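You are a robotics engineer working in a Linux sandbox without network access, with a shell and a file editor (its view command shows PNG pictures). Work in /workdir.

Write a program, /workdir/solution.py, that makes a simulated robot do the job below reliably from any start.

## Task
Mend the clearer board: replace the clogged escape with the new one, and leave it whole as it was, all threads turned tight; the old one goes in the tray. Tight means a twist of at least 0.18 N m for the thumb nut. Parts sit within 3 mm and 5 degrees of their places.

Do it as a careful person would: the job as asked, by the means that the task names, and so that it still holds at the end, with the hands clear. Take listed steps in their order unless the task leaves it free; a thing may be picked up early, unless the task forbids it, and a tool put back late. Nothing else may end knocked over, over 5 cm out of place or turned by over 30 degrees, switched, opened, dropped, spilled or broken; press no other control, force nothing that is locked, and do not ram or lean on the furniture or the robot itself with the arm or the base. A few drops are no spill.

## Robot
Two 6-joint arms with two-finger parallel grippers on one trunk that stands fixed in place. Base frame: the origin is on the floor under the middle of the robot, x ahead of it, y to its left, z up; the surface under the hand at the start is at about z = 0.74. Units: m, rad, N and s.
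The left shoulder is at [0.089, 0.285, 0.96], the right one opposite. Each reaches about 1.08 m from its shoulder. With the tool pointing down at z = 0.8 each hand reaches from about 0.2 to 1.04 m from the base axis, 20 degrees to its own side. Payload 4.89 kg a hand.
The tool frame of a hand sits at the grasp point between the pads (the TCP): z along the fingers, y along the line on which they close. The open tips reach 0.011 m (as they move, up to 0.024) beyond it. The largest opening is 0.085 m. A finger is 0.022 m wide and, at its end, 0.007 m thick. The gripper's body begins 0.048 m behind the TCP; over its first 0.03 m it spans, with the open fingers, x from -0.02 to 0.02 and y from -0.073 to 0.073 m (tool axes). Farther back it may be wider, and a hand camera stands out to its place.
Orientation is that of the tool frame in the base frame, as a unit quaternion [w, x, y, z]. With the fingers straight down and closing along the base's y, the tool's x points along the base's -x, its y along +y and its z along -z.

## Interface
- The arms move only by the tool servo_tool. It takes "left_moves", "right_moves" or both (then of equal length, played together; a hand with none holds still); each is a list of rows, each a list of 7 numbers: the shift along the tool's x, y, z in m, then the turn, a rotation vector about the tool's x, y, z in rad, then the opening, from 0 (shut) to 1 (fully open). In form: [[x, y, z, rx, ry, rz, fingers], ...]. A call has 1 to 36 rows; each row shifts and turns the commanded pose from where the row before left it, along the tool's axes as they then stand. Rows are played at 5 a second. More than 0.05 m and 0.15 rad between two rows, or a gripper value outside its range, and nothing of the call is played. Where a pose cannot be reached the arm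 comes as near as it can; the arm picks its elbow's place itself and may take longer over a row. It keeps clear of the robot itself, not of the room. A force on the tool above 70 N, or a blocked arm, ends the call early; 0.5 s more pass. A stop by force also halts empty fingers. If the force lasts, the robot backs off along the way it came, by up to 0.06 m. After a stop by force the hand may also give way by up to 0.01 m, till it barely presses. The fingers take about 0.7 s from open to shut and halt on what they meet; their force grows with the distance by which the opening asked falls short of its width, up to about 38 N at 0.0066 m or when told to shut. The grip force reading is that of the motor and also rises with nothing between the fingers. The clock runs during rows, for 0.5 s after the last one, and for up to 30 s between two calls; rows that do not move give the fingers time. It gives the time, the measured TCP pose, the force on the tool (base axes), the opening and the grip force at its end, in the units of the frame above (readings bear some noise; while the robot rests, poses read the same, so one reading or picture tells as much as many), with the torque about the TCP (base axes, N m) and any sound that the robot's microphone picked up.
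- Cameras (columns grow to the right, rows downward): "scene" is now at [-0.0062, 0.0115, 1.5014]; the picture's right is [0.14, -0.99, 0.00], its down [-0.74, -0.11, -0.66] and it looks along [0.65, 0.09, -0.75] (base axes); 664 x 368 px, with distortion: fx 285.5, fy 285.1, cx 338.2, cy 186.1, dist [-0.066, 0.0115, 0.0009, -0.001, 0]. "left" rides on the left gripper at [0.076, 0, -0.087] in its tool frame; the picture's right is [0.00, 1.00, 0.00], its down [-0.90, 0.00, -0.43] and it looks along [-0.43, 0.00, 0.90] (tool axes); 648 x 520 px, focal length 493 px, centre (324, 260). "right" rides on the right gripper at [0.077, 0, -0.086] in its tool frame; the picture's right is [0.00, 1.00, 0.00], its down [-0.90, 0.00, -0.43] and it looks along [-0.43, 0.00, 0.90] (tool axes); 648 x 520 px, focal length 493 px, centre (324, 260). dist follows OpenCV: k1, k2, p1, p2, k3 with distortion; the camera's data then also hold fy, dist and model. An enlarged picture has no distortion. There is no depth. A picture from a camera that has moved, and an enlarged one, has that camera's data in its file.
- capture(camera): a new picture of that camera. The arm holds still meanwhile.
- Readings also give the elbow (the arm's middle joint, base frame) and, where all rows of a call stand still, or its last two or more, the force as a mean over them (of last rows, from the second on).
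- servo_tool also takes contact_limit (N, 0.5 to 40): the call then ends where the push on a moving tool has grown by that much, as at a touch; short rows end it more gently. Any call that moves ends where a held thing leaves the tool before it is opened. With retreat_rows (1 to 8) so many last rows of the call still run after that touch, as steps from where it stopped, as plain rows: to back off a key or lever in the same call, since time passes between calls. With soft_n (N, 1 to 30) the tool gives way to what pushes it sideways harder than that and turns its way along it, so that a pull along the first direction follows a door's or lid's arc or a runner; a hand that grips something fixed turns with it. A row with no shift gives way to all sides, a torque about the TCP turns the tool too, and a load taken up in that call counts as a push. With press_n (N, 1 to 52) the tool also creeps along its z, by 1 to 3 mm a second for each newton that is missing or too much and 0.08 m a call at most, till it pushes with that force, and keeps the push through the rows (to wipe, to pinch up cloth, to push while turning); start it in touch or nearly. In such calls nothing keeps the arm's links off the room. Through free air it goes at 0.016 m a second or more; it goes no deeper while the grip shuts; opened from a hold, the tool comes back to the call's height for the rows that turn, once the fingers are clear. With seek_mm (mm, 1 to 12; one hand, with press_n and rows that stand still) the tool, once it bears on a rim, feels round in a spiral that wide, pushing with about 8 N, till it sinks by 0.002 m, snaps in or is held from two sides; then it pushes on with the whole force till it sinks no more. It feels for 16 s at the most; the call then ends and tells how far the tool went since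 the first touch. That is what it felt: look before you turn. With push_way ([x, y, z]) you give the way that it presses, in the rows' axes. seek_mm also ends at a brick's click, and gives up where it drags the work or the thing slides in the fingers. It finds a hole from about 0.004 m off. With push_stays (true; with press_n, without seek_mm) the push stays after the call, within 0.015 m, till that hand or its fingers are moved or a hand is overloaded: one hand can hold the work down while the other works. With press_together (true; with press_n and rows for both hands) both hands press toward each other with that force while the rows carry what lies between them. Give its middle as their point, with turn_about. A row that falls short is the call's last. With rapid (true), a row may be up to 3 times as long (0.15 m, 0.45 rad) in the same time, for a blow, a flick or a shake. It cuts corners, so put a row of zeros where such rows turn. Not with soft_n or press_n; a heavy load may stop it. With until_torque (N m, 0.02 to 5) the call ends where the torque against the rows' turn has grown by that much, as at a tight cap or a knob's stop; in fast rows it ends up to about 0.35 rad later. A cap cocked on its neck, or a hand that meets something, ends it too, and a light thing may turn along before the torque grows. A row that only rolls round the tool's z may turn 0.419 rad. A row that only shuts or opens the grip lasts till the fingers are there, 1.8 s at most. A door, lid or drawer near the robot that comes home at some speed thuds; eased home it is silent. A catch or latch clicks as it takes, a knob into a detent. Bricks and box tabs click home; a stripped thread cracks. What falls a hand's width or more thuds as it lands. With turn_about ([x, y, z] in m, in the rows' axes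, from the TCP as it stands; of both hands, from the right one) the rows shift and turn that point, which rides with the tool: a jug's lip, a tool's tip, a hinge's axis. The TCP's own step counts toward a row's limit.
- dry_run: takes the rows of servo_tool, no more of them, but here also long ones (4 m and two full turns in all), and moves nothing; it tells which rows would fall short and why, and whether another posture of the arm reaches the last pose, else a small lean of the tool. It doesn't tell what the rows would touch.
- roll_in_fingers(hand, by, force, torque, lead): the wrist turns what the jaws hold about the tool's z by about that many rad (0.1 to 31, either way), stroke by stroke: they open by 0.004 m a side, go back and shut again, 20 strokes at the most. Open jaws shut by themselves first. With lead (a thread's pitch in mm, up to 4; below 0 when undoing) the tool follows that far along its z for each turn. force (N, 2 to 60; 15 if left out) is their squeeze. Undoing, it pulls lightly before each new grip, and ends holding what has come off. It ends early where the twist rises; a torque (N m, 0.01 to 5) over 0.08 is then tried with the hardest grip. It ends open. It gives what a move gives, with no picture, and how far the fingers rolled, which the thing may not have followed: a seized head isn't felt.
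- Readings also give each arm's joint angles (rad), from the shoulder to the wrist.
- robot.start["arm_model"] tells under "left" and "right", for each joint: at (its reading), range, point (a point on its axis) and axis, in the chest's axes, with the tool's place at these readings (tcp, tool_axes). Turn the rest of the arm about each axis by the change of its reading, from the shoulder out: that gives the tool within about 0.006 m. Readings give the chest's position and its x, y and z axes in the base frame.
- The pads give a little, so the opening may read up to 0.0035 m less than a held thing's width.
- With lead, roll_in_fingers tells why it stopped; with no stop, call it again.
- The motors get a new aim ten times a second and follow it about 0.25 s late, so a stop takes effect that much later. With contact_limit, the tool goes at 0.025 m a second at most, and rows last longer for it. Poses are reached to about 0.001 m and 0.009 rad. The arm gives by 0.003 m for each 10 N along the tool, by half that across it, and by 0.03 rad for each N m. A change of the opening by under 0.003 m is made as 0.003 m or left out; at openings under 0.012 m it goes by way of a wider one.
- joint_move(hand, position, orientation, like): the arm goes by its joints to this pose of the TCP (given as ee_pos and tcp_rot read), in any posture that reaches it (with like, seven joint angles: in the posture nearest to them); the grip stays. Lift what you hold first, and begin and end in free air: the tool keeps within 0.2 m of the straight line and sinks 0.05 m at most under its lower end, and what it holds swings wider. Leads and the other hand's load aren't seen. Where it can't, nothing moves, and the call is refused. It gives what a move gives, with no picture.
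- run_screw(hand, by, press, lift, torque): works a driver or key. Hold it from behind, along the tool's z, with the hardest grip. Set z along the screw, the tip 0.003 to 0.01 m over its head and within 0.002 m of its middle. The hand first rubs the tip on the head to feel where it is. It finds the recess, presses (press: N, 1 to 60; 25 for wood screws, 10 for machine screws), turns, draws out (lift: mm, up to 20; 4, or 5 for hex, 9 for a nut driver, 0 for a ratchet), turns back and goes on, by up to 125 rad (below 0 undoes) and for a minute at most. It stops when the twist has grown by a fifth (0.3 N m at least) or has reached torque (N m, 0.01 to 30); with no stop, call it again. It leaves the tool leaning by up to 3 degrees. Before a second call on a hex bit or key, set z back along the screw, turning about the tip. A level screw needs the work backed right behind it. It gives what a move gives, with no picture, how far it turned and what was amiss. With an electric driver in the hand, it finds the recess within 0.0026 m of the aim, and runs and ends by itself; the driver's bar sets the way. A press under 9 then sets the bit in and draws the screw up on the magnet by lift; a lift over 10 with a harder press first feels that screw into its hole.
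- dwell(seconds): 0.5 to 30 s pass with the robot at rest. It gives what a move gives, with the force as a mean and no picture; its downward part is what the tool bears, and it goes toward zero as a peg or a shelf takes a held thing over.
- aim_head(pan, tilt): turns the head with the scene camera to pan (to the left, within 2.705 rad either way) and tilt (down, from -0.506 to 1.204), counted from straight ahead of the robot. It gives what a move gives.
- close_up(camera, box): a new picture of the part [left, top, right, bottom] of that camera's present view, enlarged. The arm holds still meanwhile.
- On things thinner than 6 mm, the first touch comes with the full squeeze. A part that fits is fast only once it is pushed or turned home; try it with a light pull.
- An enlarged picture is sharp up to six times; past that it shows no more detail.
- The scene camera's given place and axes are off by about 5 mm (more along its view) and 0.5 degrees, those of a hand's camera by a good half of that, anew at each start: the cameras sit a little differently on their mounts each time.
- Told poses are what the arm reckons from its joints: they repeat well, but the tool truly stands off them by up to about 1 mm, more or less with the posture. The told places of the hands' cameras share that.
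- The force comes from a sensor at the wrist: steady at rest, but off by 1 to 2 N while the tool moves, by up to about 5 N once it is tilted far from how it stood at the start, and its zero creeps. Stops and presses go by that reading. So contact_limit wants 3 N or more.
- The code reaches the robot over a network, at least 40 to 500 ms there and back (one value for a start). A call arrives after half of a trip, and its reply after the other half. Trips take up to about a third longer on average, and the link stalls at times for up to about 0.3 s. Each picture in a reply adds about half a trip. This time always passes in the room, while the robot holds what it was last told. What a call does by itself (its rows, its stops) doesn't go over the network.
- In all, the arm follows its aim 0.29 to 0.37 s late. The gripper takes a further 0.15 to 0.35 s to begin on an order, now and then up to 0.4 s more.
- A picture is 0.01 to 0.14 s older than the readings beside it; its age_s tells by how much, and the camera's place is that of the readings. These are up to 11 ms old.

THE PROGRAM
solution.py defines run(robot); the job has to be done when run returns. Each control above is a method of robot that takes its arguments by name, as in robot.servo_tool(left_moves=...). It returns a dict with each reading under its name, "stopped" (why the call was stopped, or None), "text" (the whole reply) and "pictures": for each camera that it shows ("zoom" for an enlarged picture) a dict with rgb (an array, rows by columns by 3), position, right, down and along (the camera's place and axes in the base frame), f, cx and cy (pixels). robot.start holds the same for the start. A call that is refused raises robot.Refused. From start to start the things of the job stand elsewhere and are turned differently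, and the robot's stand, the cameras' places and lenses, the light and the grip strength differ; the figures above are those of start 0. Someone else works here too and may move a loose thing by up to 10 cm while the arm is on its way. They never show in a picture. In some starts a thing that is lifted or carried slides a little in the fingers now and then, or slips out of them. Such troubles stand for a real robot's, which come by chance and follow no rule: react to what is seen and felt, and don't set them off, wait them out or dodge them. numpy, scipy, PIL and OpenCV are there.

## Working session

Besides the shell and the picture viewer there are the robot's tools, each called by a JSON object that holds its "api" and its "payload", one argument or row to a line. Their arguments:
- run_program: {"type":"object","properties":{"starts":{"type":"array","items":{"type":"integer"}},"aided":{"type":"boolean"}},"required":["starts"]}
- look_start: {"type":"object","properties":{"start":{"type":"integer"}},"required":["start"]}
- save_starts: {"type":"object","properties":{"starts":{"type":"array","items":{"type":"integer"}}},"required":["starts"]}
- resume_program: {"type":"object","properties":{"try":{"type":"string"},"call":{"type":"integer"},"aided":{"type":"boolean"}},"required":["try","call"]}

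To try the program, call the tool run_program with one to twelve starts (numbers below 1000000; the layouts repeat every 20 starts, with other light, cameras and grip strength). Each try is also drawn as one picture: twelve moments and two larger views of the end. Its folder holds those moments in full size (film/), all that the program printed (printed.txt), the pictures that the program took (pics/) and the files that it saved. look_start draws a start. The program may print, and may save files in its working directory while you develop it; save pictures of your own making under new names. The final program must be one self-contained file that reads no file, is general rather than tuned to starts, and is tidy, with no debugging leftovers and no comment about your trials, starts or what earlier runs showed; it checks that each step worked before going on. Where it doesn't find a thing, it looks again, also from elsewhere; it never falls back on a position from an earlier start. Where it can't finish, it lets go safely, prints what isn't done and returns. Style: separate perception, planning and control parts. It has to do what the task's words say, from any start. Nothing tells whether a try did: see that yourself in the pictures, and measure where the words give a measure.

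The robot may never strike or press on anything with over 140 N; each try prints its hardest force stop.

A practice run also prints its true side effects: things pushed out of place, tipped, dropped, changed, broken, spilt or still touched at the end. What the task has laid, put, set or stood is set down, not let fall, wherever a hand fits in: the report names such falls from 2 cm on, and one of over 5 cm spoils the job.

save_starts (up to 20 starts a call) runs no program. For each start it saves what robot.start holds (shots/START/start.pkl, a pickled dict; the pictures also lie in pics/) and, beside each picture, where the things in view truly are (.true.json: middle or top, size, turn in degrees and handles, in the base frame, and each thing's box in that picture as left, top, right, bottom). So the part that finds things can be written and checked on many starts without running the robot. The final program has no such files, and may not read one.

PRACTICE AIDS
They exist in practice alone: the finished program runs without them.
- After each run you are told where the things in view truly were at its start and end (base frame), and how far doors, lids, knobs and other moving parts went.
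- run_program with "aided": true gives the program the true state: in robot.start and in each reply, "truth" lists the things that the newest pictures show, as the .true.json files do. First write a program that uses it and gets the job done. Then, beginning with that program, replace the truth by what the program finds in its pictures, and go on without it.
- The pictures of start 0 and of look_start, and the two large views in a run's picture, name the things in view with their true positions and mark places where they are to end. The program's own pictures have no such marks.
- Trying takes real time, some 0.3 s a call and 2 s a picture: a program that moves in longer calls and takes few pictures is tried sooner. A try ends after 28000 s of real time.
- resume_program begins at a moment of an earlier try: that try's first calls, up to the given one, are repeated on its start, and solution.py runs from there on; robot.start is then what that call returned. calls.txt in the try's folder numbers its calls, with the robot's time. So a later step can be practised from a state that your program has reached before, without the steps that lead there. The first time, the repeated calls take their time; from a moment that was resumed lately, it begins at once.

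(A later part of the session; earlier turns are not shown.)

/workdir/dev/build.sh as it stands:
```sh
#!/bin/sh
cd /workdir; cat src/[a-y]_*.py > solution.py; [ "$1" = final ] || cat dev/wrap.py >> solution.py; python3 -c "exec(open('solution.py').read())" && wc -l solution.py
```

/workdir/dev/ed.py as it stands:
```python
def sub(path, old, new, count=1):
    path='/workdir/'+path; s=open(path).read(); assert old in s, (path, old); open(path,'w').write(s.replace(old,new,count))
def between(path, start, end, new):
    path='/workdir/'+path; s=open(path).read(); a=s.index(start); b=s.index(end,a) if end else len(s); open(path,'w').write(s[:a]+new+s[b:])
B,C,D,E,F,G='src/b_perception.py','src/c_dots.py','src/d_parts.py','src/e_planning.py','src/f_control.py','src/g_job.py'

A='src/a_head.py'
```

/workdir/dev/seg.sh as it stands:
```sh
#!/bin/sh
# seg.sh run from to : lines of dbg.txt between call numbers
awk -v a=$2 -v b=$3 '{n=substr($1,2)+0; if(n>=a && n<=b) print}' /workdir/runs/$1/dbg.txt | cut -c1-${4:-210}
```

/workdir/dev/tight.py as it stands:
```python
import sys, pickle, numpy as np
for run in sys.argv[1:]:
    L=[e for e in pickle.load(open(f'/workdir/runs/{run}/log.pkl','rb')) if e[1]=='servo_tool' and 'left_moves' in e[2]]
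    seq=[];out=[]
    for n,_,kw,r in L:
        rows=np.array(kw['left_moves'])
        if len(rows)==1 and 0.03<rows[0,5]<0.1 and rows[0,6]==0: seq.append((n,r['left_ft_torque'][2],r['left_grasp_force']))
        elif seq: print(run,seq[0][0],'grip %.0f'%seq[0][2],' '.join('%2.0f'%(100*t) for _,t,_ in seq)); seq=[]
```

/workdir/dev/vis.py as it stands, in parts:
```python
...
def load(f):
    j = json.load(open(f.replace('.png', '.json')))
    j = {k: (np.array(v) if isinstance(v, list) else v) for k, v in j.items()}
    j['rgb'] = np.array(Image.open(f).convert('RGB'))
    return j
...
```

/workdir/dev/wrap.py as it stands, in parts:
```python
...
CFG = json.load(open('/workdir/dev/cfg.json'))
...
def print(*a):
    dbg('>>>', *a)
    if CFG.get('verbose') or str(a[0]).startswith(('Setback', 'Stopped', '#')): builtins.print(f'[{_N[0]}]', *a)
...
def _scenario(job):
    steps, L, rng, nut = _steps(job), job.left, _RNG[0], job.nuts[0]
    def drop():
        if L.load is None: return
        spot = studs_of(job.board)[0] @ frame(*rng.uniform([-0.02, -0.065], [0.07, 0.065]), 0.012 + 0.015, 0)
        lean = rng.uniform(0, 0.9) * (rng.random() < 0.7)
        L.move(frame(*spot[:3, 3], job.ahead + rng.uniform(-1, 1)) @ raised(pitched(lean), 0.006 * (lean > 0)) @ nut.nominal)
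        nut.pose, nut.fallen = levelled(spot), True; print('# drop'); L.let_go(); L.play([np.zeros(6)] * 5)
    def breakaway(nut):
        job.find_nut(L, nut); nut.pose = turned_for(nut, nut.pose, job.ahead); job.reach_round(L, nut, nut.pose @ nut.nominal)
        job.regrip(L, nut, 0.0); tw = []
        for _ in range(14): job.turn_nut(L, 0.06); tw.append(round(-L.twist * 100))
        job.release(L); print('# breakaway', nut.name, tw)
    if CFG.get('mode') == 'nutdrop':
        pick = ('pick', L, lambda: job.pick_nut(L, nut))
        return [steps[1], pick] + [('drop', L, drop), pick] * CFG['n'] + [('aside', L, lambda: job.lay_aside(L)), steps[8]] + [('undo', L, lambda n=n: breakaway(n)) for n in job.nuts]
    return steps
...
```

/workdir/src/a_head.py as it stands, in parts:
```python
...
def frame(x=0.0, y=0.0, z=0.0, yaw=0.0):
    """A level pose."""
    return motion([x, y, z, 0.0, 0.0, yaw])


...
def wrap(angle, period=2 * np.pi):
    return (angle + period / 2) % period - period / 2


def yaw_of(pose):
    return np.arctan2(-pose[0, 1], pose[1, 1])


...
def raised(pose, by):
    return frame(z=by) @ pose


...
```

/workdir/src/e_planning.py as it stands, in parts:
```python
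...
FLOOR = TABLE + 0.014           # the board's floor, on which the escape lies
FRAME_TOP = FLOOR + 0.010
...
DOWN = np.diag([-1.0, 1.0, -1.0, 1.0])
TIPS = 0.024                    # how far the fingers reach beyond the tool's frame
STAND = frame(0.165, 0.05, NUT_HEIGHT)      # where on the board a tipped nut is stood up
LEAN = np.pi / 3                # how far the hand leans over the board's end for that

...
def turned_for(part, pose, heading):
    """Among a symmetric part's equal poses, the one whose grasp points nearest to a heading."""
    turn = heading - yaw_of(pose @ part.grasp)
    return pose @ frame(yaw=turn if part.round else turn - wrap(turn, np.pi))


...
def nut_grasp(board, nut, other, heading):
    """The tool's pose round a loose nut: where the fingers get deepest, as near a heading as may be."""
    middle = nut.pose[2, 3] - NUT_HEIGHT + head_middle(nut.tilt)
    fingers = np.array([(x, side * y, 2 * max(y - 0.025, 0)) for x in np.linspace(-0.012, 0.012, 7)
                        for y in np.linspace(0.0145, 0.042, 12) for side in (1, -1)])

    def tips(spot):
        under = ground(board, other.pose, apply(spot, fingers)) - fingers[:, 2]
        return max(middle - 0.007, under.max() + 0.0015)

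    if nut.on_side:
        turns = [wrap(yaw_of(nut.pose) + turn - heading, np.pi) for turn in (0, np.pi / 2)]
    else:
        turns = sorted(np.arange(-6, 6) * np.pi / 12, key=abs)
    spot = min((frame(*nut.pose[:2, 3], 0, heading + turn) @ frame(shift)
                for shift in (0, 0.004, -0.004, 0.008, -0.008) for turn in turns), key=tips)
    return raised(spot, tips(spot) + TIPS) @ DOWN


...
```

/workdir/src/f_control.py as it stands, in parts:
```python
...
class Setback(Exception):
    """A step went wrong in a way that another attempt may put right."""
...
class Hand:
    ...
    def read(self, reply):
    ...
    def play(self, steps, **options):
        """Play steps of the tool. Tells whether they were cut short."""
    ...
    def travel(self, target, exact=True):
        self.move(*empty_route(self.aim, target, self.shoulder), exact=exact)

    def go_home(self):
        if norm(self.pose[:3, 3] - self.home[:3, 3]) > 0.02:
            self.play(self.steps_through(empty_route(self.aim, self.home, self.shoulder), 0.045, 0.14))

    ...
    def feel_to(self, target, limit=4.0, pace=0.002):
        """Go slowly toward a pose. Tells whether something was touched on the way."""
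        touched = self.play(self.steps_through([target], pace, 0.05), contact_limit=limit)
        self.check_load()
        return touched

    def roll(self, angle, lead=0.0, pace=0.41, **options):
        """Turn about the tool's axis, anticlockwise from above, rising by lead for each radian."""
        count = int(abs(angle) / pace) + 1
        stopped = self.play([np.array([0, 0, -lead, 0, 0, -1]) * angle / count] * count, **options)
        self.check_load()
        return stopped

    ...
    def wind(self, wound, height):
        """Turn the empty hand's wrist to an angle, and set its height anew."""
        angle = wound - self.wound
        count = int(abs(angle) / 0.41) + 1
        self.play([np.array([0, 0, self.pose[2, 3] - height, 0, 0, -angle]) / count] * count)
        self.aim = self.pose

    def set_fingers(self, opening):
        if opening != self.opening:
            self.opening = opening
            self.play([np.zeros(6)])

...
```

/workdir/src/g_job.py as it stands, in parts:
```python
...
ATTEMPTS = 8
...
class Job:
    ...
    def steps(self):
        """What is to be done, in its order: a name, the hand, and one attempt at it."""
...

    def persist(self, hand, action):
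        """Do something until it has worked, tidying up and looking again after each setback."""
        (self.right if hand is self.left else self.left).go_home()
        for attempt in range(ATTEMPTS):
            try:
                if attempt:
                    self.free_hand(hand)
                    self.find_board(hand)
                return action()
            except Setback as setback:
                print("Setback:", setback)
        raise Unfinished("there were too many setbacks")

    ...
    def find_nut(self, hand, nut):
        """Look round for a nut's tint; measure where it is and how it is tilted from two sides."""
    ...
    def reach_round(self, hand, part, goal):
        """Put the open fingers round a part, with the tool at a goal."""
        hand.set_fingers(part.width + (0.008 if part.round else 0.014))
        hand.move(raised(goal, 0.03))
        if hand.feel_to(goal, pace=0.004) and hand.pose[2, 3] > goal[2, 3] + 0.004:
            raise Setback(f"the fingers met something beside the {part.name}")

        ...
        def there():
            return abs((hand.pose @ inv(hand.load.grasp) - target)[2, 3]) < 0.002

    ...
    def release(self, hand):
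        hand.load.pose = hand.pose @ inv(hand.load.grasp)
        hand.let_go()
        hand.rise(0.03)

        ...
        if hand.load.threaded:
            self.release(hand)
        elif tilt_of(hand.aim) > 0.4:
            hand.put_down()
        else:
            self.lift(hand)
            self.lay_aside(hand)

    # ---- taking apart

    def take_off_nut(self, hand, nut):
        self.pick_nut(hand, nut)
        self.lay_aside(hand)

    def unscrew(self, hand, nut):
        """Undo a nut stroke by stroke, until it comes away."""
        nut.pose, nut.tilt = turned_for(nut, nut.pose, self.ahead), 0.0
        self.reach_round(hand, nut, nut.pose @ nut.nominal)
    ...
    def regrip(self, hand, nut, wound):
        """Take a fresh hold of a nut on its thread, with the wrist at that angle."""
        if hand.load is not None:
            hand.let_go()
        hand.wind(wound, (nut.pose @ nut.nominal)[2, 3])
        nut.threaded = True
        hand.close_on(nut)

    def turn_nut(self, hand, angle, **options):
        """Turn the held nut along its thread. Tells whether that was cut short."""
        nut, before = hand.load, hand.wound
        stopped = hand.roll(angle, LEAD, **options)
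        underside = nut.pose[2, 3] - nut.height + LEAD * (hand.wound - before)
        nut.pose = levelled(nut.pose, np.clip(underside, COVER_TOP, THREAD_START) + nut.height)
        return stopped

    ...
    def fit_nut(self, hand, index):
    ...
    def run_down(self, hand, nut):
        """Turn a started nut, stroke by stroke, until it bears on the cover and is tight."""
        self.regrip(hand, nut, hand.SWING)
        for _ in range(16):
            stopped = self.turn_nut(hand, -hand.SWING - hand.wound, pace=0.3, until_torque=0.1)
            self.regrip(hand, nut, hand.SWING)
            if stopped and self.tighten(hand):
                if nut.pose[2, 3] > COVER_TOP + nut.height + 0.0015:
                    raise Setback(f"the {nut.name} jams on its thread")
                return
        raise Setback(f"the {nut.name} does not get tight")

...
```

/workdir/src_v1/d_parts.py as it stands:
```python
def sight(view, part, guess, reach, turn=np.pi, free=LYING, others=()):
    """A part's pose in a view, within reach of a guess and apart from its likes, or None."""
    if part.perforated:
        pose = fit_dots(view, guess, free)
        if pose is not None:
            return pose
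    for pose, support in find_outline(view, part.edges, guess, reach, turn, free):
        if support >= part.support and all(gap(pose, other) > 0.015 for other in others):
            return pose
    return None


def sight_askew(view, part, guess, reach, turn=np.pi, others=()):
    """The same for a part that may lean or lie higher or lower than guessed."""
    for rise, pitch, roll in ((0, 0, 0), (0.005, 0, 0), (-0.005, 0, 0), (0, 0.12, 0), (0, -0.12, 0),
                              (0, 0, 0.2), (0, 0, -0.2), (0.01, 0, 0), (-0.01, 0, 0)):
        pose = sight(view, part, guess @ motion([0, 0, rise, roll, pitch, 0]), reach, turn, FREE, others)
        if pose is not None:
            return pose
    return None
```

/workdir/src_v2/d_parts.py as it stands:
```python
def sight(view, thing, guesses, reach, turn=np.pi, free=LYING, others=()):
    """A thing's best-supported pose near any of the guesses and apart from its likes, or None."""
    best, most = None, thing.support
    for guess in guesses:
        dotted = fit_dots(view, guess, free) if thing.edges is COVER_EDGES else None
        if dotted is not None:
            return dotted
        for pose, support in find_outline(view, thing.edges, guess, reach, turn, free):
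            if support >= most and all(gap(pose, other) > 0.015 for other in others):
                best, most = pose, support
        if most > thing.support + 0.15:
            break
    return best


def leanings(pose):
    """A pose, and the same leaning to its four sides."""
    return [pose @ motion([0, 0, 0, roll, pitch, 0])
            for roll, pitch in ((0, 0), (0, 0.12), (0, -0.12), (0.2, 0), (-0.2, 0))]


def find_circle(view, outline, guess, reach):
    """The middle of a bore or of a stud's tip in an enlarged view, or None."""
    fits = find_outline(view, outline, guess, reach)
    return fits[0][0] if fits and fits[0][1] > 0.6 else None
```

```bash
cd /workdir; dev/seg.sh 020_start9 128 177 170 | grep -v "find " | head -64
```

```text
[128]    l t228 11 rows  [674.5  95.8 825. ] j7 -0.305 F [0.9, 3.0, -2.0] Tz 0.25 w 0.0255 33.8  
[128] >>> # drop
[129]    l t230 1 rows  [674.4  95.8 826.2] j7 -0.305 F [1.6, 2.7, -1.4] Tz 0.26 w 0.0377 0.1  
[130]    l t231 5 rows  [674.4  95.8 826.2] j7 -0.305 F [1.6, 2.8, -1.4] Tz 0.26 w 0.0377 0.1  
[130] >>> pick
[131]    l t233 1 rows  [674.4  95.8 826.2] j7 -0.305 F [1.6, 2.7, -1.2] Tz 0.26 w 0.0408 0.1  
[132]    l t237 15 rows  [665.9  16.5 852.9] j7 0.412 F [0.5, 1.1, 0.2] Tz 0.03 w 0.0408 0.0  
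[133]    TRUE [('thumb n', 0.656, 0.114, 0.765, -132.0, 48)]
[133]   sight cover 1 (649.7 18.3 772.0 | 90.6 tilt 0.0) -> (649.8 18.4 772.0 | 90.6 tilt 0.0) []
[134]    l t240 9 rows  [683.4 151.3 889.5] j7 0.22 F [-0.1, 0.1, 0.9] Tz 0.02 w 0.0408 0.0  
[136]    l t242 6 rows  [660.1 172.6 889.8] j7 0.194 F [0.2, 1.0, 0.9] Tz 0.01 w 0.0408 0.0  
[138]    l t244 8 rows  [661.2  72.  889.4] j7 0.34 F [-0.4, 0.9, 1.1] Tz 0.03 w 0.0408 0.2  
[139] between ('(654.9 117.0 769.5 | 124.5 tilt 0.0)', 'TILT 43')
[140]    l t260 1 rows  [661.2  72.  889.4] j7 0.34 F [-0.6, 0.7, 1.1] Tz 0.03 w 0.0337 0.0  
[141]    l t263 9 rows  [655.4 115.  828.5] j7 -0.696 F [0.2, 0.1, 0.0] Tz 0.01 w 0.0337 0.0  
[142]    l t265 9 rows {'contact_limit': 4.0} [655.3 115.2 797.6] j7 -0.696 F [0.9, 1.1, 1.2] Tz 0.02 w 0.0337 0.1  
[143]    l t267 1 rows  [656.1 114.  802.3] j7 -0.696 F [0.6, -1.8, 9.0] Tz -0.02 w 0.0 24.1  
[144]    l t269 1 rows  [656.1 114.1 802.6] j7 -0.696 F [0.1, 0.9, 0.8] Tz 0.0 w 0.0381 0.1  
[144] >>> Setback: the left nut is not between the fingers as it should be
[145]    l t274 18 rows  [ 594.2   15.8 1044.3] j7 0.456 F [-0.4, 1.1, 0.6] Tz 0.04 w 0.0381 0.0  
[146]    TRUE [('thumb n', 0.658, 0.114, 0.765, -131.0, 37)]
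[146]   sight board 1 (649.8 18.4 764.0 | 90.6 tilt 0.0) -> (649.3 18.4 764.0 | 90.6 tilt 0.0) [[0.95, 0.82, 0.8]]
[147]    l t275 1 rows  [ 594.2   15.8 1044.4] j7 0.456 F [-0.4, 0.9, 0.6] Tz 0.03 w 0.0381 0.0  
[148]    l t278 11 rows  [665.6  16.8 852.1] j7 0.412 F [0.4, 0.1, 1.4] Tz 0.03 w 0.0381 0.0  
[149]   sight cover 1 (649.3 18.4 772.0 | 90.6 tilt 0.0) -> (649.7 18.5 772.0 | 90.7 tilt 0.0) []
[150]    l t281 9 rows  [669.5 164.5 869.9] j7 0.209 F [-0.2, 0.5, 1.1] Tz 0.03 w 0.0381 0.1  
[152]    l t283 6 rows  [664.6 171.3 870. ] j7 0.201 F [0.5, -0.1, 0.6] Tz 0.01 w 0.0381 0.2  
[154]    l t286 8 rows  [664.8  71.2 870.4] j7 0.337 F [-0.2, 1.0, 0.4] Tz 0.01 w 0.0381 0.1  
[155] between ('(656.9 117.3 768.3 | 118.2 tilt 0.0)', 'TILT 37')
[156]    l t290 1 rows  [664.8  71.2 870.4] j7 0.337 F [-0.3, 1.0, 0.4] Tz 0.03 w 0.034 0.0  
[157]    l t293 9 rows  [656.7 116.  827.7] j7 -0.812 F [-0.2, 0.6, 1.0] Tz 0.03 w 0.034 0.1  
[158]    l t295 9 rows {'contact_limit': 4.0} [656.7 115.8 798.1] j7 -0.81 F [0.0, 0.9, 0.6] Tz 0.01 w 0.034 0.1  
[159]    l t297 1 rows  [656.7 115.8 798.1] j7 -0.81 F [-0.1, 0.5, 0.5] Tz 0.04 w 0.0 27.4  
[160]    l t298 1 rows  [656.7 115.8 798.2] j7 -0.81 F [-0.1, 0.4, 0.5] Tz 0.04 w 0.0381 0.0  
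[160] >>> Setback: the left nut is not between the fingers as it should be
[161]    l t303 18 rows  [ 593.7   16.1 1044.8] j7 0.456 F [0.3, 1.4, 1.0] Tz 0.03 w 0.0381 0.1  
[162]    TRUE [('thumb n', 0.658, 0.117, 0.762, -117.0, 0)]
[162]   sight board 1 (649.7 18.5 764.0 | 90.7 tilt 0.0) -> (649.0 18.2 764.0 | 90.7 tilt 0.0) [[0.93, 0.79, 0.77]]
[163]    l t304 1 rows  [ 593.7   16.1 1044.9] j7 0.456 F [0.4, 1.5, 0.8] Tz 0.03 w 0.0381 0.1  
[164]    l t307 11 rows  [665.6  16.6 852.5] j7 0.415 F [0.0, 0.5, 0.8] Tz 0.02 w 0.0381 0.0  
[165]   sight cover 1 (649.0 18.2 772.0 | 90.7 tilt 0.0) -> (649.7 18.4 772.0 | 90.7 tilt 0.0) []
[166]    l t310 9 rows  [670.7 166.2 866.3] j7 0.204 F [-0.4, 0.1, 0.7] Tz 0.02 w 0.0381 0.1  
[168]    l t312 6 rows  [666.7 170.1 865.9] j7 0.199 F [-0.1, 0.0, 0.5] Tz 0.04 w 0.0381 0.0  
[170]    l t315 8 rows  [667.1  70.3 866. ] j7 0.344 F [-0.2, 1.1, 0.8] Tz 0.02 w 0.0381 0.0  
[171] between ('(657.4 118.3 768.4 | 3.7 tilt 0.0)', 'TILT 2')
[172]    l t317 1 rows  [667.1  70.3 865.9] j7 0.344 F [-0.2, 1.5, 0.9] Tz 0.03 w 0.034 0.1  
[173]    l t321 13 rows  [656.9 116.9 810.6] j7 -1.29 F [0.9, 0.2, 1.2] Tz 0.04 w 0.034 0.1  
[174]    l t323 9 rows {'contact_limit': 4.0} [657.5 116.6 781.3] j7 -1.288 F [0.3, 0.3, 0.9] Tz 0.02 w 0.034 0.1  
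[175]    l t325 1 rows  [657.5 116.6 781.5] j7 -1.288 F [-0.1, 0.6, 0.9] Tz 0.02 w 0.0258 33.8  
[176]    l t327 9 rows {'contact_limit': 5.0} [657.3 116.7 819.3] j7 -1.288 F [0.1, 0.8, -0.7] Tz 0.0 w 0.0258 33.8  
[176] >>> drop
[177]    l t331 15 rows  [666.1  80.3 823.1] j7 -0.08 F [1.7, 2.7, -2.5] Tz 0.34 w 0.0258 33.4  
[177] >>> # drop
```

```bash
cd /workdir; python3 dev/tight.py $(cd runs; ls -d 015_* 016_* 020_*) | cut -c1-110 | awk '{printf "%-75s%s", $0, (NR%2?"":"\n")}' | head -30; python3 - <<'EOF'
exec(open('/workdir/dev/ed.py').read())
between(E,'''    if nut.on_side:
        turns''','    spot = min(','''    turns = sorted(np.arange(-6, 6) * np.pi / 12, key=abs)
    if nut.on_side:
        turns = [wrap(yaw_of(nut.pose) + turn - heading, np.pi) for turn in turns[:1] + turns[::-1]]
''')
s=open('/workdir/dev/wrap.py').read()
s=s.replace('''    if CFG.get('mode') == 'nutdrop':''','''    def meas():
        r = L.robot.dwell(seconds=1.0); return r['left_ft_torque'][2]
    def sweep(nut, step, n):
        job.find_nut(L, nut); nut.pose = turned_for(nut, nut.pose, job.ahead); job.reach_round(L, nut, nut.pose @ nut.nominal)
        L.wind(0.0, (nut.pose @ nut.nominal)[2, 3]); z = np.mean([meas() for _ in range(3)]); job.regrip(L, nut, 0.0); tw = []
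        for _ in range(n): job.turn_nut(L, step); tw.append(round(100 * (np.mean([L.strain[1], meas(), meas()]) - z)))
        job.release(L); print('# sweep', nut.name, step, tw)
    if CFG.get('mode') == 'torque':
        a, b = job.nuts
        return [steps[1], ('s', L, lambda: sweep(a, 0.025, 22)), ('s', L, lambda: sweep(a, -0.06, 30)), ('s', L, lambda: sweep(a, 0.025, 30))]
    if CFG.get('mode') == 'nutdrop':''')
open('/workdir/dev/wrap.py','w').write(s)
EOF
echo '{"mode":"torque"}' > dev/cfg.json; dev/build.sh
```

```text
015_start0 304 grip 38 13 14 13 16 30 33                                   015_start0 360 grip 38 11 24 29 34                                         
015_start1 295 grip 40 21 26 32                                            015_start1 348 grip 40  0  8 26 29                                         
015_start14 295 grip 40 14 22 23 31 34                                     015_start14 350 grip 40 11  5 23 34 38                                     
015_start2 320 grip 39 13 20 20 26 36 38                                   015_start2 376 grip 39  7 12 16 15 22 29 33                                
015_start3 320 grip 38 19 15 10 14 24 23 30 35                             015_start3 378 grip 38 12 20 25 26                                         
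015_start4 333 grip 35 11 14 14 17 24 28                                   015_start4 388 grip 35 17 17 35 35                                         
016_start11 306 grip 36 32                                                 016_start11 357 grip 36 28 20 12  3 21 33 43                               
016_start13 340 grip 40 17 22 24 27 31                                     016_start13 395 grip 41 15 18 14 11 21 26 30 36                            
016_start15 295 grip 34  3 17 27 33                                        016_start15 349 grip 35 29                                                 
016_start16 358 grip 43 14 16 23 33 39                                     016_start16 413 grip 43 13  6 21 29 42                                     
016_start18 304 grip 44  8 17 19 24 22 25 42 44                            016_start18 362 grip 44 18 10  9 26 34 37                                  
016_start19 329 grip 42 22 21 26 34                                        016_start19 383 grip 42  8 12 13  4 16 20 24 28                            
016_start5 304 grip 42 11  9 14 17 21 19 29 33                             016_start5 362 grip 42 15 19 14 15 22 26 33                                
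016_start6 296 grip 36 22 22 29                                            016_start6 349 grip 36 12  4 20 26 35                                      
016_start7 296 grip 40 22 27 32                                            016_start7 349 grip 39 16 10  9 24 40 39                                   
016_start8 320 grip 39 19 24 28                                            016_start8 372 grip 38 20 12  9 24 38 36                                   
016_start9 295 grip 34  9 11 16 14 19 26 31 37                             016_start9 352 grip 34  5 15 20 24 23 33 38                                
020_start15 302 grip 34  5  9 10 14 22 30                                  020_start3 359 grip 37 16  8 28 20 10  8 12 20                             
020_start3 371 grip 38 34                                                  020_start9 268 grip 34 17 20 25 30 30                                      
1571 solution.py
```

{"api": "run_program", "payload": {
  "starts": [9,4],
  "aided": true
}}

```text
start 9: the program ran to its end; ended at 490 s after 327 calls; force stops 0; side effects: none; picture: runs/021_start9/film.png
truly, at the start (base frame, m): clearer board middle [0.65, 0.017, 0.761], turned -89.0 degrees; new escape middle [0.588, 0.382, 0.748], turned -120.0 degrees; perforated cover middle [0.65, 0.017, 0.778], turned -89.0 degrees; thumb nut middle [0.649, 0.067, 0.78], turned -89.0 degrees; thumb nut middle [0.65, -0.033, 0.78], turned -89.0 degrees; clogged escape middle [0.65, 0.017, 0.762], turned -89.0 degrees; tray top [0.634, -0.328, 0.744], turned -110.0 degrees; tray middle [0.634, -0.328, 0.756], turned -110.0 degrees
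truly, at the end (base frame, m): clearer board middle [0.648, 0.017, 0.761], turned -91.0 degrees; new escape middle [0.588, 0.382, 0.748], turned -120.0 degrees; perforated cover middle [0.648, 0.017, 0.778], turned -91.0 degrees; thumb nut middle [0.649, 0.067, 0.78], turned -84.0 degrees; thumb nut middle [0.647, -0.033, 0.78], turned -91.0 degrees; clogged escape middle [0.648, 0.017, 0.762], turned -91.0 degrees; tray top [0.634, -0.328, 0.744], turned -110.0 degrees; separator middle [0.625, -0.861, 0.792], turned 0.0 degrees; separator middle [0.625, -0.896, 0.792], turned 0.0 degrees; tray middle [0.634, -0.328, 0.756], turned -110.0 degrees; separator middle [0.625, -0.929, 0.792], turned 0.0 degrees
[112] # sweep left nut 0.025 [7, 0, -2, -8, -5, 0, -1, 3, -2, -4, -5, -5, -4, 4, -4, -1, -6, -2, 0, 0, 2, 0]
[219] # sweep left nut -0.06 [4, 4, 2, 8, 11, 9, 17, 19, 25, 16, 15, 20, 17, 18, 17, 14, 9, 8, 0, 3, 12, 22, 22, 18, 15, 9, 5, 2, -3, 11]
[326] # sweep left nut 0.025 [-11, -6, -7, 0, -2, -8, 1, 0, 4, 11, 0, -4, -7, -11, -13, -14, -13, -14, -16, -12, -13, -11, -12, -12, -9, -9, -8, -7, -8, -5]

start 4: the program ran to its end; ended at 466 s after 335 calls; force stops 0; side effects: none; picture: runs/021_start4/film.png
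truly, at the start (base frame, m): clearer board middle [0.624, 0.041, 0.761], turned -86.0 degrees; new escape middle [0.681, 0.405, 0.748], turned 8.0 degrees; perforated cover middle [0.624, 0.041, 0.778], turned -86.0 degrees; thumb nut middle [0.62, 0.091, 0.78], turned -86.0 degrees; thumb nut middle [0.627, -0.009, 0.78], turned -86.0 degrees; clogged escape middle [0.624, 0.041, 0.762], turned -86.0 degrees; tray top [0.526, -0.325, 0.744], turned -104.0 degrees; tray middle [0.526, -0.325, 0.756], turned -104.0 degrees
truly, at the end (base frame, m): clearer board middle [0.574, 0.075, 0.761], turned -161.0 degrees; new escape middle [0.681, 0.405, 0.748], turned 8.0 degrees; perforated cover middle [0.574, 0.075, 0.778], turned -161.0 degrees; thumb nut middle [0.621, 0.091, 0.78], turned -123.0 degrees; thumb nut middle [0.526, 0.058, 0.78], turned -161.0 degrees; clogged escape middle [0.574, 0.075, 0.762], turned -161.0 degrees; tray top [0.526, -0.325, 0.744], turned -104.0 degrees; separator middle [0.625, -0.811, 0.792], turned 0.0 degrees; separator middle [0.625, -0.846, 0.792], turned 0.0 degrees; separator middle [0.625, -0.879, 0.792], turned 0.0 degrees; tray middle [0.526, -0.325, 0.756], turned -104.0 degrees
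[120] # sweep left nut 0.025 [-5, 7, 0, -3, -7, -2, -10, -3, -7, -1, 1, -8, 2, -1, 0, -2, -1, -1, -4, -2, -3, -2]
[227] # sweep left nut -0.06 [2, 1, 4, -1, 5, 3, -4, -1, -1, 11, 6, 2, 1, -1, 14, 2, 3, 8, -8, 7, 8, 14, 2, -3, 1, 2, -1, 9, 6, 4]
[334] # sweep left nut 0.025 [-12, -8, -9, -12, -10, -9, -7, -8, -1, -6, -5, -6, -4, -6, -4, -2, -2, -1, -3, -3, -2, -3, -3, -3, -2, -3, -3, -3, -4, -2]
```

```bash
cd /workdir; cat > dev/t_tq.py <<'EOF'
import sys,pickle,numpy as np
for run,a,b in (('021_start4',130,228),('021_start9',122,220)):
    L=[e for e in pickle.load(open(f'/workdir/runs/{run}/log.pkl','rb')) if e[1] in('servo_tool','dwell') and a<=e[0]<=b]
    line=''
    for n,name,kw,r in L:
        if name=='servo_tool':
            print(line); line='%d t%.1f j7 %.2f z %.1f w %.1f'%(n,r['time_s'],r['left_joint angles'][-1],r['left_ee_pos'][2]*1e3,r['left_grip_width']*1e3)
        line+=' | %5.2f F%s'%(r['left_ft_torque'][2],' '.join('%4.1f'%f for f in r['left_ft_force']))
    print(line)
print([e[3]['text'] for e in L if e[1]=='dwell'][0][:700])
EOF
python3 dev/t_tq.py
```

```text
130 t180.7 j7 -0.01 z 798.8 w 33.3 | -0.02 F-0.3  0.3  1.0 | -0.01 F-0.4  0.5  0.8 | -0.02 F-0.3  0.4  0.8 | -0.01 F-0.4  0.2  0.8
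134 t186.2 j7 -0.00 z 798.7 w 33.3 | -0.02 F-0.4  0.4  1.1
135 t187.5 j7 -0.00 z 798.7 w 25.3 |  0.00 F-0.3  0.5  1.0
136 t188.4 j7 -0.06 z 798.7 w 25.3 |  0.01 F-0.6  1.2  1.1 |  0.01 F-1.2  1.1  1.1 |  0.01 F-0.2  2.4  0.9
139 t192.4 j7 -0.12 z 798.7 w 25.3 |  0.02 F-0.5  0.5  1.2 | -0.01 F-1.7  0.3  2.1 | -0.02 F 0.2 -0.2  1.3
142 t196.5 j7 -0.18 z 798.5 w 25.3 |  0.06 F-1.6  0.0  1.3 |  0.00 F-1.9  0.9  2.1 |  0.03 F-1.6  1.4  1.3
145 t201.4 j7 -0.24 z 798.3 w 25.3 |  0.02 F-0.9  0.5  1.0 | -0.02 F-0.4  0.1  0.8 | -0.08 F-0.6  0.4 -1.4
148 t205.4 j7 -0.30 z 798.4 w 25.3 |  0.12 F 0.1  0.3 -1.6 | -0.12 F-1.1  0.0 -1.7 |  0.12 F 0.4  0.9 -1.7
151 t209.4 j7 -0.36 z 798.0 w 25.3 |  0.10 F-0.4  0.3 -1.7 |  0.04 F-0.5  0.3 -0.7 | -0.10 F-0.6 -0.3 -1.7
154 t213.4 j7 -0.42 z 798.2 w 25.3 |  0.12 F 0.1  0.7 -1.8 | -0.15 F-1.0  0.1 -1.6 | -0.12 F-0.8  0.1 -2.2
157 t217.4 j7 -0.48 z 798.3 w 25.3 | -0.04 F-0.6 -0.2 -1.7 | -0.11 F-1.0  0.2 -1.5 |  0.07 F 0.2  0.3 -0.8
160 t221.4 j7 -0.54 z 798.2 w 25.3 |  0.12 F-0.3  0.3 -2.1 | -0.13 F-1.2  0.6 -1.6 | -0.05 F-0.5  0.2 -1.0
163 t225.6 j7 -0.60 z 798.3 w 25.3 |  0.12 F 0.2  0.3 -1.1 |  0.08 F 0.0  0.4 -0.8 |  0.09 F-0.2  0.1 -1.9
166 t229.6 j7 -0.65 z 797.9 w 25.3 |  0.17 F 0.3  0.3 -1.4 |  0.10 F 0.1  0.3 -1.1 | -0.12 F-0.5  0.6 -1.6
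169 t233.7 j7 -0.72 z 798.0 w 25.3 |  0.02 F-0.4  0.3 -1.2 |  0.10 F 0.2  0.9 -0.8 | -0.09 F-0.1  0.1 -1.9
172 t237.7 j7 -0.77 z 798.2 w 25.3 | -0.09 F-0.9  0.3 -1.9 |  0.14 F 0.2  0.1 -1.9 | -0.06 F-0.5 -0.1 -1.9
175 t242.0 j7 -0.84 z 798.5 w 25.3 |  0.07 F-0.4  0.2 -1.6 | -0.07 F-0.8  0.3 -1.8 | -0.07 F-0.8  0.3 -1.8
178 t246.0 j7 -0.90 z 797.9 w 25.3 |  0.19 F 0.2  0.0 -1.8 |  0.12 F 0.3  0.3 -0.8 |  0.08 F-0.6  0.6 -1.9
181 t250.0 j7 -0.96 z 798.2 w 25.3 |  0.13 F-0.5  0.1 -0.6 | -0.12 F-1.5  0.7 -1.6 |  0.02 F-0.2 -0.2 -1.2
184 t254.1 j7 -1.02 z 798.2 w 25.3 |  0.08 F-0.7  0.9 -2.1 | -0.07 F-1.0  0.2 -2.0 |  0.05 F-0.1  0.6 -2.1
187 t258.1 j7 -1.08 z 798.2 w 25.3 |  0.16 F-0.4  0.4 -1.5 |  0.11 F-0.5 -0.1 -1.5 | -0.06 F-1.0  0.3 -1.9
190 t262.1 j7 -1.13 z 798.3 w 25.3 | -0.10 F-0.3  0.3 -1.3 | -0.16 F-0.9  1.2 -1.9 | -0.03 F-0.2  0.7 -1.7
193 t266.1 j7 -1.20 z 797.7 w 25.3 |  0.10 F-0.2  0.0 -1.8 |  0.04 F-0.4 -0.2 -1.7 |  0.04 F-0.3  0.1 -1.7
196 t270.1 j7 -1.26 z 798.4 w 25.3 |  0.14 F-0.1 -0.2 -1.2 | -0.03 F-0.1  0.0 -0.7 |  0.09 F 0.2 -0.3 -1.9
199 t274.1 j7 -1.32 z 797.5 w 25.3 |  0.19 F 0.2 -0.1 -0.8 |  0.08 F-0.3  0.0 -1.8 |  0.12 F 0.1 -0.1 -1.5
202 t278.1 j7 -1.38 z 797.5 w 25.3 |  0.07 F-0.1  0.1 -1.6 |  0.06 F 0.1  0.1 -1.9 | -0.10 F-0.8  0.7 -1.9
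205 t282.1 j7 -1.44 z 797.8 w 25.3 |  0.09 F-0.2 -0.2 -2.2 | -0.07 F-1.4  0.5 -2.0 | -0.14 F-1.3  0.6 -1.6
208 t286.1 j7 -1.49 z 797.9 w 25.3 |  0.08 F-0.3 -0.1 -1.3 |  0.02 F-0.7  0.0 -1.0 | -0.11 F-1.4  0.1 -1.7
211 t290.2 j7 -1.55 z 798.0 w 25.3 |  0.08 F-0.2 -0.1 -1.3 | -0.03 F-0.8  0.3 -1.0 | -0.02 F-0.8  0.6 -0.7
214 t294.2 j7 -1.62 z 798.2 w 25.3 |  0.03 F-0.9  0.3 -1.5 | -0.02 F-0.9  0.7 -1.7 | -0.08 F-1.2  0.6 -1.7
217 t298.2 j7 -1.68 z 798.3 w 25.3 |  0.10 F 0.1  0.2 -0.9 |  0.06 F-0.1  0.1 -1.4 |  0.06 F-0.1  0.0 -1.7
220 t302.2 j7 -1.74 z 798.4 w 25.3 |  0.07 F-0.4  0.1 -1.3 |  0.03 F-0.1  0.1 -1.8 |  0.03 F-0.2  0.2 -1.9
223 t306.2 j7 -1.80 z 797.6 w 25.3 |  0.08 F-0.4 -0.1 -1.5 | -0.04 F-0.8  0.7 -1.6 |  0.05 F 0.3  0.0 -0.7
226 t311.5 j7 -1.80 z 798.8 w 38.1 |  0.00 F-0.4  0.3  1.0
227 t313.2 j7 -1.80 z 828.6 w 38.1 | -0.03 F-0.4  0.6  0.0
228 t318.1 j7 0.31 z 865.9 w 38.1 | -0.01 F-0.8 -0.2  0.8

122 t185.1 j7 -0.01 z 799.7 w 34.0 |  0.03 F 0.1  0.1  0.0 |  0.01 F 0.4  0.4  0.9 |  0.01 F 0.4  0.6  0.6 |  0.01 F 0.2  0.6  0.7
126 t191.1 j7 -0.00 z 799.4 w 34.0 |  0.02 F 0.1  0.5  0.6
127 t192.4 j7 0.01 z 799.5 w 25.2 |  0.01 F-0.1  0.3  0.8
128 t193.4 j7 -0.06 z 799.5 w 25.2 |  0.06 F-0.6 -0.3  1.4 |  0.07 F 0.0  1.6  1.6 |  0.01 F 0.6 -0.4  1.1
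131 t197.7 j7 -0.11 z 799.4 w 25.2 |  0.08 F 0.1  0.6  0.9 |  0.00 F 0.1 -0.1  0.9 |  0.08 F 0.5  1.8  1.2
134 t202.0 j7 -0.18 z 799.4 w 25.2 |  0.05 F 0.3  0.0  0.7 | -0.02 F 0.6  0.0  0.5 |  0.05 F 1.0  0.7  0.5
137 t206.3 j7 -0.23 z 799.4 w 25.2 |  0.15 F-0.7  0.4  1.2 |  0.04 F-1.3  0.6  1.2 |  0.08 F-0.4  0.9  1.0
140 t210.6 j7 -0.29 z 799.5 w 25.2 |  0.19 F-0.2  1.0  1.2 |  0.10 F-1.3  0.7  2.4 |  0.07 F-1.4  0.4  2.1
143 t214.9 j7 -0.35 z 799.5 w 25.2 |  0.23 F-0.8  0.3  1.9 |  0.04 F-0.8  0.4  2.0 |  0.03 F-0.8  0.3  1.9
146 t219.2 j7 -0.41 z 799.4 w 25.2 |  0.26 F-0.3  0.7  1.4 |  0.11 F-0.4  0.5  1.7 |  0.17 F 0.8  1.2  0.7
149 t223.5 j7 -0.47 z 799.4 w 25.2 |  0.35 F 0.0  1.0  1.0 |  0.14 F-0.5  1.0  1.6 |  0.12 F 0.7  0.8  0.9
152 t227.8 j7 -0.53 z 799.4 w 25.2 |  0.40 F 0.7  0.4  0.8 |  0.24 F 0.9  0.7  0.8 |  0.14 F 0.8  0.5  0.9
155 t233.0 j7 -0.59 z 799.5 w 25.5 |  0.18 F-0.5  0.7  0.5 |  0.19 F 0.6  0.6 -1.4 |  0.15 F-1.1  0.7  0.0
158 t237.3 j7 -0.65 z 799.5 w 25.5 |  0.26 F 0.0  0.3 -0.8 |  0.09 F-0.3  0.9  0.8 |  0.13 F-1.5  1.1  0.9
161 t241.6 j7 -0.71 z 799.6 w 25.5 |  0.27 F 0.1  0.7 -1.0 |  0.16 F-0.7  1.8 -1.0 |  0.19 F-0.4  0.6 -1.2
164 t245.9 j7 -0.77 z 799.5 w 25.5 |  0.23 F-1.0  0.5  0.6 |  0.17 F-1.4  0.7  0.5 |  0.15 F-2.6  1.1  0.5
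167 t250.2 j7 -0.83 z 799.6 w 25.5 |  0.33 F-0.6  1.0  0.1 |  0.13 F-1.4  1.3  0.1 |  0.10 F-1.1  1.3 -0.3
170 t254.5 j7 -0.89 z 799.8 w 25.8 |  0.31 F-0.6  0.4  0.9 |  0.11 F-0.5  1.1  1.2 |  0.13 F-1.3  1.2  1.2
173 t258.8 j7 -0.95 z 799.9 w 25.8 |  0.21 F 0.7  0.4  0.1 |  0.13 F 0.3  0.7 -0.7 |  0.10 F 0.1  1.1 -0.6
176 t263.1 j7 -1.01 z 800.0 w 25.8 |  0.22 F 0.1  0.5 -0.6 |  0.04 F-0.7  0.8  0.7 |  0.05 F-0.2  0.8 -0.9
179 t267.4 j7 -1.07 z 800.2 w 25.8 |  0.17 F-0.5  0.0  0.7 |  0.09 F 0.5  0.1 -0.7 |  0.00 F-0.8  0.4  0.2
182 t271.7 j7 -1.13 z 800.3 w 25.5 |  0.13 F-0.3  1.0  0.6 | -0.04 F-0.4  1.2  1.0 | -0.07 F-1.2  1.4  1.1
185 t276.0 j7 -1.19 z 800.4 w 25.2 |  0.14 F-0.6  0.6  0.4 |  0.01 F-2.1  1.4  1.0 | -0.03 F-0.2  0.9  0.4
188 t281.1 j7 -1.25 z 800.5 w 25.2 |  0.18 F 1.1  0.2  0.7 |  0.11 F-1.7  1.0  2.2 |  0.09 F-1.8  1.3  2.3
191 t285.4 j7 -1.31 z 800.4 w 25.2 |  0.38 F 0.1  0.9  3.0 |  0.17 F 1.3  0.8  2.6 |  0.13 F 1.5  1.1  1.7
194 t289.7 j7 -1.36 z 800.2 w 25.5 |  0.38 F 0.0  1.3  0.8 |  0.17 F 0.6  1.5  0.8 |  0.14 F 0.6  1.5  1.0
197 t294.0 j7 -1.42 z 800.1 w 25.5 |  0.30 F-1.0  0.8  0.9 |  0.15 F-2.0  1.1  2.1 |  0.11 F 0.1  0.8  0.7
200 t298.3 j7 -1.49 z 800.0 w 25.8 |  0.25 F-0.9  0.7  1.0 |  0.15 F-1.3  0.8  2.1 |  0.07 F-1.5  1.0  1.8
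203 t302.6 j7 -1.55 z 799.8 w 25.8 |  0.23 F-0.7  0.3  0.4 |  0.05 F-1.3  0.9  1.5 |  0.01 F-1.1  0.9  0.7
206 t306.9 j7 -1.61 z 799.7 w 25.8 |  0.19 F-0.5  0.5  0.4 |  0.01 F 0.1  0.3  0.6 | -0.01 F 0.1  0.2  0.2
209 t311.2 j7 -1.68 z 799.6 w 25.5 |  0.14 F 0.5  0.9  0.3 |  0.02 F-0.8  1.4  1.6 | -0.07 F 0.6  1.2  0.4
212 t315.5 j7 -1.73 z 799.5 w 25.2 |  0.07 F-0.1  0.6  1.0 | -0.05 F 1.3  0.3  1.0 | -0.07 F 0.7  0.5  1.0
215 t319.8 j7 -1.79 z 799.5 w 25.2 |  0.25 F-0.2  0.7  0.5 |  0.09 F 0.3  1.2  0.5 |  0.02 F-1.3  1.6  0.2
218 t324.6 j7 -1.80 z 799.4 w 37.1 |  0.01 F-0.3  1.2  0.4
219 t326.3 j7 -1.80 z 830.3 w 37.1 |  0.00 F-0.3  0.7  0.2
220 t331.3 j7 0.28 z 867.9 w 37.1 |  0.02 F 0.7  0.2  0.9
time_s: 186.8
left_ee_pos: [0.6495, 0.0671, 0.7994]
left_tcp_rot: [-0.001, 0.172, 0.985, 0.0]
left_ft_force: [0.4, 0.4, 0.9]
left_mean force: [0.24, 0.55, 0.67]
left_ft_torque: [-0.05, 0.05, 0.01]
left_grip_width: 0.034
left_grasp_force: 0.1
left_joint angles: [0.344, 0.688, 0.0, 1.564, 2.25, 1.571, -0.003]
left_elbow: [0.3122, 0.3231, 1.288]
right_ee_pos: [0.4994, -0.6006, 1.0499]
right_tcp_rot: [0.0, 0.0, 1.0, 0.0]
right_ft_force: [0.4, 0.3, -0.1]
right_mean force: [0.3, 0.32, 0.07]
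right_ft_torque: [-0.07, 0.05, 0.01]
right_grip_width: 0.0853
right_grasp_force: 0.1
right_joint angles: [-0.675, -0.059, 0.0, 1.868, 1.806, 1.571, -0.675]
right_elbow: [0.0453, -0.399, 1.3841]
chest position: 
```

```bash
cd /workdir; grep -h TRUE runs/021_start4/dbg.txt | cut -c1-220 | head -5; grep -il "crack" runs/0*/dbg.txt | head; cat > /tmp/e7.py <<'EOF'
exec(open('/workdir/dev/ed.py').read())
sub(E,'''LEAN = np.pi / 3 ''','''CORNER = frame(-0.22, 0.105, FRAME_TOP - FLOOR, -0.55)     # where on the board's frame it is held down
LEAN = np.pi / 3 ''')
sub(F,'''    def roll(self''','''    def press(self, target, force):
        """Bring the shut fingers down at a pose and leave them pressing there."""
        self.set_fingers(0.0)
        self.travel(raised(target, 0.02))
        if not self.feel_to(raised(target, -0.008)) or abs((self.pose - target)[2, 3]) > 0.005:
            raise Setback(f"the {self.side} hand found nothing to press on")
        self.play([np.zeros(6)] * 8, press_n=force, push_stays=True)

    def roll(self''')
sub(G,'''        (self.right if hand is self.left else self.left).go_home()
        for attempt in range(ATTEMPTS):
            try:
''','''        for attempt in range(ATTEMPTS):
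            self.helper_of(hand).go_home()
            try:
''')
sub(G,'''    def persist(self''','''    def helper_of(self, hand):
        return self.right if hand is self.left else self.left

    def persist(self''')
sub(G,'''    # ---- taking apart
''','''    def hold_board(self, hand):
        """Have the other hand hold the board down, which would turn along with a tight nut."""
        self.helper_of(hand).press(raised(self.board @ CORNER, TIPS) @ DOWN, 20.0)

    # ---- taking apart
''')
sub(G,'''        for _ in range(14):
            self.regrip(hand, nut, -hand.SWING)
            self.turn_nut(hand, 2 * hand.SWING)
''','''        self.hold_board(hand)
        for _ in range(14):
            self.regrip(hand, nut, -hand.SWING)
            self.turn_nut(hand, 2 * hand.SWING)
            self.helper_of(hand).go_home()
''')
sub(G,'''        self.regrip(hand, nut, hand.SWING)
        for _ in range(16):''','''        self.regrip(hand, nut, hand.SWING)
        self.hold_board(hand)
        for _ in range(16):''')
s=open('/workdir/dev/wrap.py').read()
s=s.replace("L.wind(0.0, (nut.pose @ nut.nominal)[2, 3]); z =","job.hold_board(L); L.wind(0.0, (nut.pose @ nut.nominal)[2, 3]); z =")
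s=s.replace("tw.append(round(100 * (np.mean([L.strain[1], meas(), meas()]) - z)))","tw.append(round(100 * (L.strain[1] - z)))")
s=s.replace("('s', L, lambda: sweep(a, 0.025, 22)), ('s', L, lambda: sweep(a, -0.06, 30)), ('s', L, lambda: sweep(a, 0.025, 30))]","('s', L, lambda: sweep(a, 0.04, 20)), ('s', L, lambda: sweep(a, -0.06, 32)), ('s', L, lambda: sweep(a, 0.04, 26)), ('off', L, lambda: job.take_off_nut(L, b)), ('on', L, lambda: job.fit_nut(L, 1)), ('s', L, lambda: sweep(b, 0.04, 24))]").replace("return [steps[1], ('s'","return [steps[0], steps[1], ('s'")
open('/workdir/dev/wrap.py','w').write(s)
EOF
python3 /tmp/e7.py; dev/build.sh
```

```text
[4]    TRUE [('clearer', 0.624, 0.041, 0.761, -86.0, 0), ('clogged', 0.624, 0.041, 0.762, -86.0, 0), ('new esc', 0.681, 0.405, 0.748, 8.0, 0), ('perfora', 0.624, 0.041, 0.778, -86.0, 0), ('thumb n', 0.62, 0.091, 0.78, -8
[69]    TRUE [('thumb n', 0.62, 0.091, 0.78, -84.0, 0)]
[72]    TRUE [('thumb n', 0.62, 0.091, 0.78, -83.0, 0)]
[75]    TRUE [('thumb n', 0.62, 0.091, 0.78, -82.0, 0)]
[78]    TRUE [('thumb n', 0.62, 0.091, 0.78, -81.0, 0)]
1590 solution.py
```

{"api": "run_program", "payload": {
  "starts": [4,3],
  "aided": true
}}

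```text
start 4: the program ran to its end; ended at 612 s after 368 calls; force stops 0; side effects: none; picture: runs/022_start4/film.png
truly, at the start (base frame, m): clearer board middle [0.624, 0.041, 0.761], turned -86.0 degrees; new escape middle [0.681, 0.405, 0.748], turned 8.0 degrees; perforated cover middle [0.624, 0.041, 0.778], turned -86.0 degrees; thumb nut middle [0.62, 0.091, 0.78], turned -86.0 degrees; thumb nut middle [0.627, -0.009, 0.78], turned -86.0 degrees; clogged escape middle [0.624, 0.041, 0.762], turned -86.0 degrees; tray top [0.526, -0.325, 0.744], turned -104.0 degrees; tray middle [0.526, -0.325, 0.756], turned -104.0 degrees
truly, at the end (base frame, m): clearer board middle [0.624, 0.041, 0.761], turned -86.0 degrees; new escape middle [0.681, 0.405, 0.748], turned 8.0 degrees; perforated cover middle [0.624, 0.041, 0.778], turned -86.0 degrees; thumb nut middle [0.62, 0.091, 0.78], turned -37.0 degrees; thumb nut middle [0.628, -0.009, 0.78], turned 74.0 degrees; clogged escape middle [0.624, 0.041, 0.762], turned -86.0 degrees; tray top [0.526, -0.325, 0.744], turned -104.0 degrees; separator middle [0.625, -0.811, 0.792], turned 0.0 degrees; separator middle [0.625, -0.846, 0.792], turned 0.0 degrees; separator middle [0.625, -0.879, 0.792], turned 0.0 degrees; tray middle [0.526, -0.325, 0.756], turned -104.0 degrees
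[95] # sweep left nut 0.04 [-14, -10, -20, -24, -19, -6, -13, -2, -7, -4, -1, -2, -1, -1, -2, -2, -2, -1, -2, -1]
[148] # sweep left nut -0.06 [4, 3, 1, 3, 2, 5, 6, 8, 12, 22, 21, 13, 7, 19, 25, 26, 34, 42, 38, 31, 27, 21, 17, 11, 6, 19, 32, 39, 32, 24, 25, 15]
[195] # sweep left nut 0.04 [-25, -37, -31, -27, -24, -18, -17, -12, -11, -7, -6, -3, -3, -3, -2, -1, -3, -2, -2, -2, -2, -3, -4, -2, -3, -4]
[366] # sweep right nut 0.04 [-10, -24, -21, -20, -11, -12, -10, -4, -3, -6, -1, 0, -2, -4, -2, -2, -3, -3, -2, -4, -4, -1, -2, -2]

start 3: the program ran to its end; ended at 642 s after 387 calls; force stops 0; side effects: none; picture: runs/022_start3/film.png
truly, at the start (base frame, m): clearer board middle [0.422, 0.051, 0.761], turned -90.0 degrees; new escape middle [0.59, 0.446, 0.748], turned -25.0 degrees; perforated cover middle [0.422, 0.051, 0.778], turned -90.0 degrees; thumb nut middle [0.422, 0.101, 0.78], turned -90.0 degrees; thumb nut middle [0.422, 0.001, 0.78], turned -90.0 degrees; clogged escape middle [0.422, 0.051, 0.762], turned -90.0 degrees; tray top [0.606, -0.273, 0.744], turned -98.0 degrees; tray middle [0.606, -0.273, 0.756], turned -98.0 degrees; leaflet middle [0.843, 0.062, 0.873], turned -77.0 degrees; clay plant pot middle [0.9, -0.39, 0.81], turned -98.0 degrees
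truly, at the end (base frame, m): clearer board middle [0.421, 0.051, 0.761], turned -90.0 degrees; new escape middle [0.59, 0.446, 0.748], turned -25.0 degrees; perforated cover middle [0.421, 0.05, 0.778], turned -90.0 degrees; thumb nut middle [0.422, 0.101, 0.78], turned -44.0 degrees; thumb nut middle [0.421, 0.001, 0.78], turned 63.0 degrees; clogged escape middle [0.421, 0.05, 0.762], turned -90.0 degrees; tray top [0.606, -0.273, 0.744], turned -98.0 degrees; separator middle [0.525, -0.761, 0.792], turned 0.0 degrees; separator middle [0.525, -0.796, 0.792], turned 0.0 degrees; separator middle [0.525, -0.829, 0.792], turned 0.0 degrees
[115] # sweep left nut 0.04 [-10, -5, -7, -14, -22, -16, -11, -4, 9, 1, -5, 1, -2, -2, -2, -2, -2, -3, -1, -1]
[168] # sweep left nut -0.06 [2, 1, -1, 2, 4, -2, 2, 6, 10, 19, 13, 7, 11, 23, 26, 33, 38, 42, 35, 31, 27, 20, 15, 3, 15, 30, 44, 35, 28, 27, 21, 12]
[215] # sweep left nut 0.04 [-25, -39, -35, -36, -33, -19, -7, -13, -16, -8, -8, -7, 0, -4, -2, -2, -2, -3, -3, -2, -2, -2, -2, -3, -2, -3]
[385] # sweep right nut 0.04 [-10, -20, -29, -23, -12, -18, -13, -11, -8, -4, -7, -5, -1, -3, -2, -3, -2, -3, -3, 2, -3, -3, -4, -3]
```

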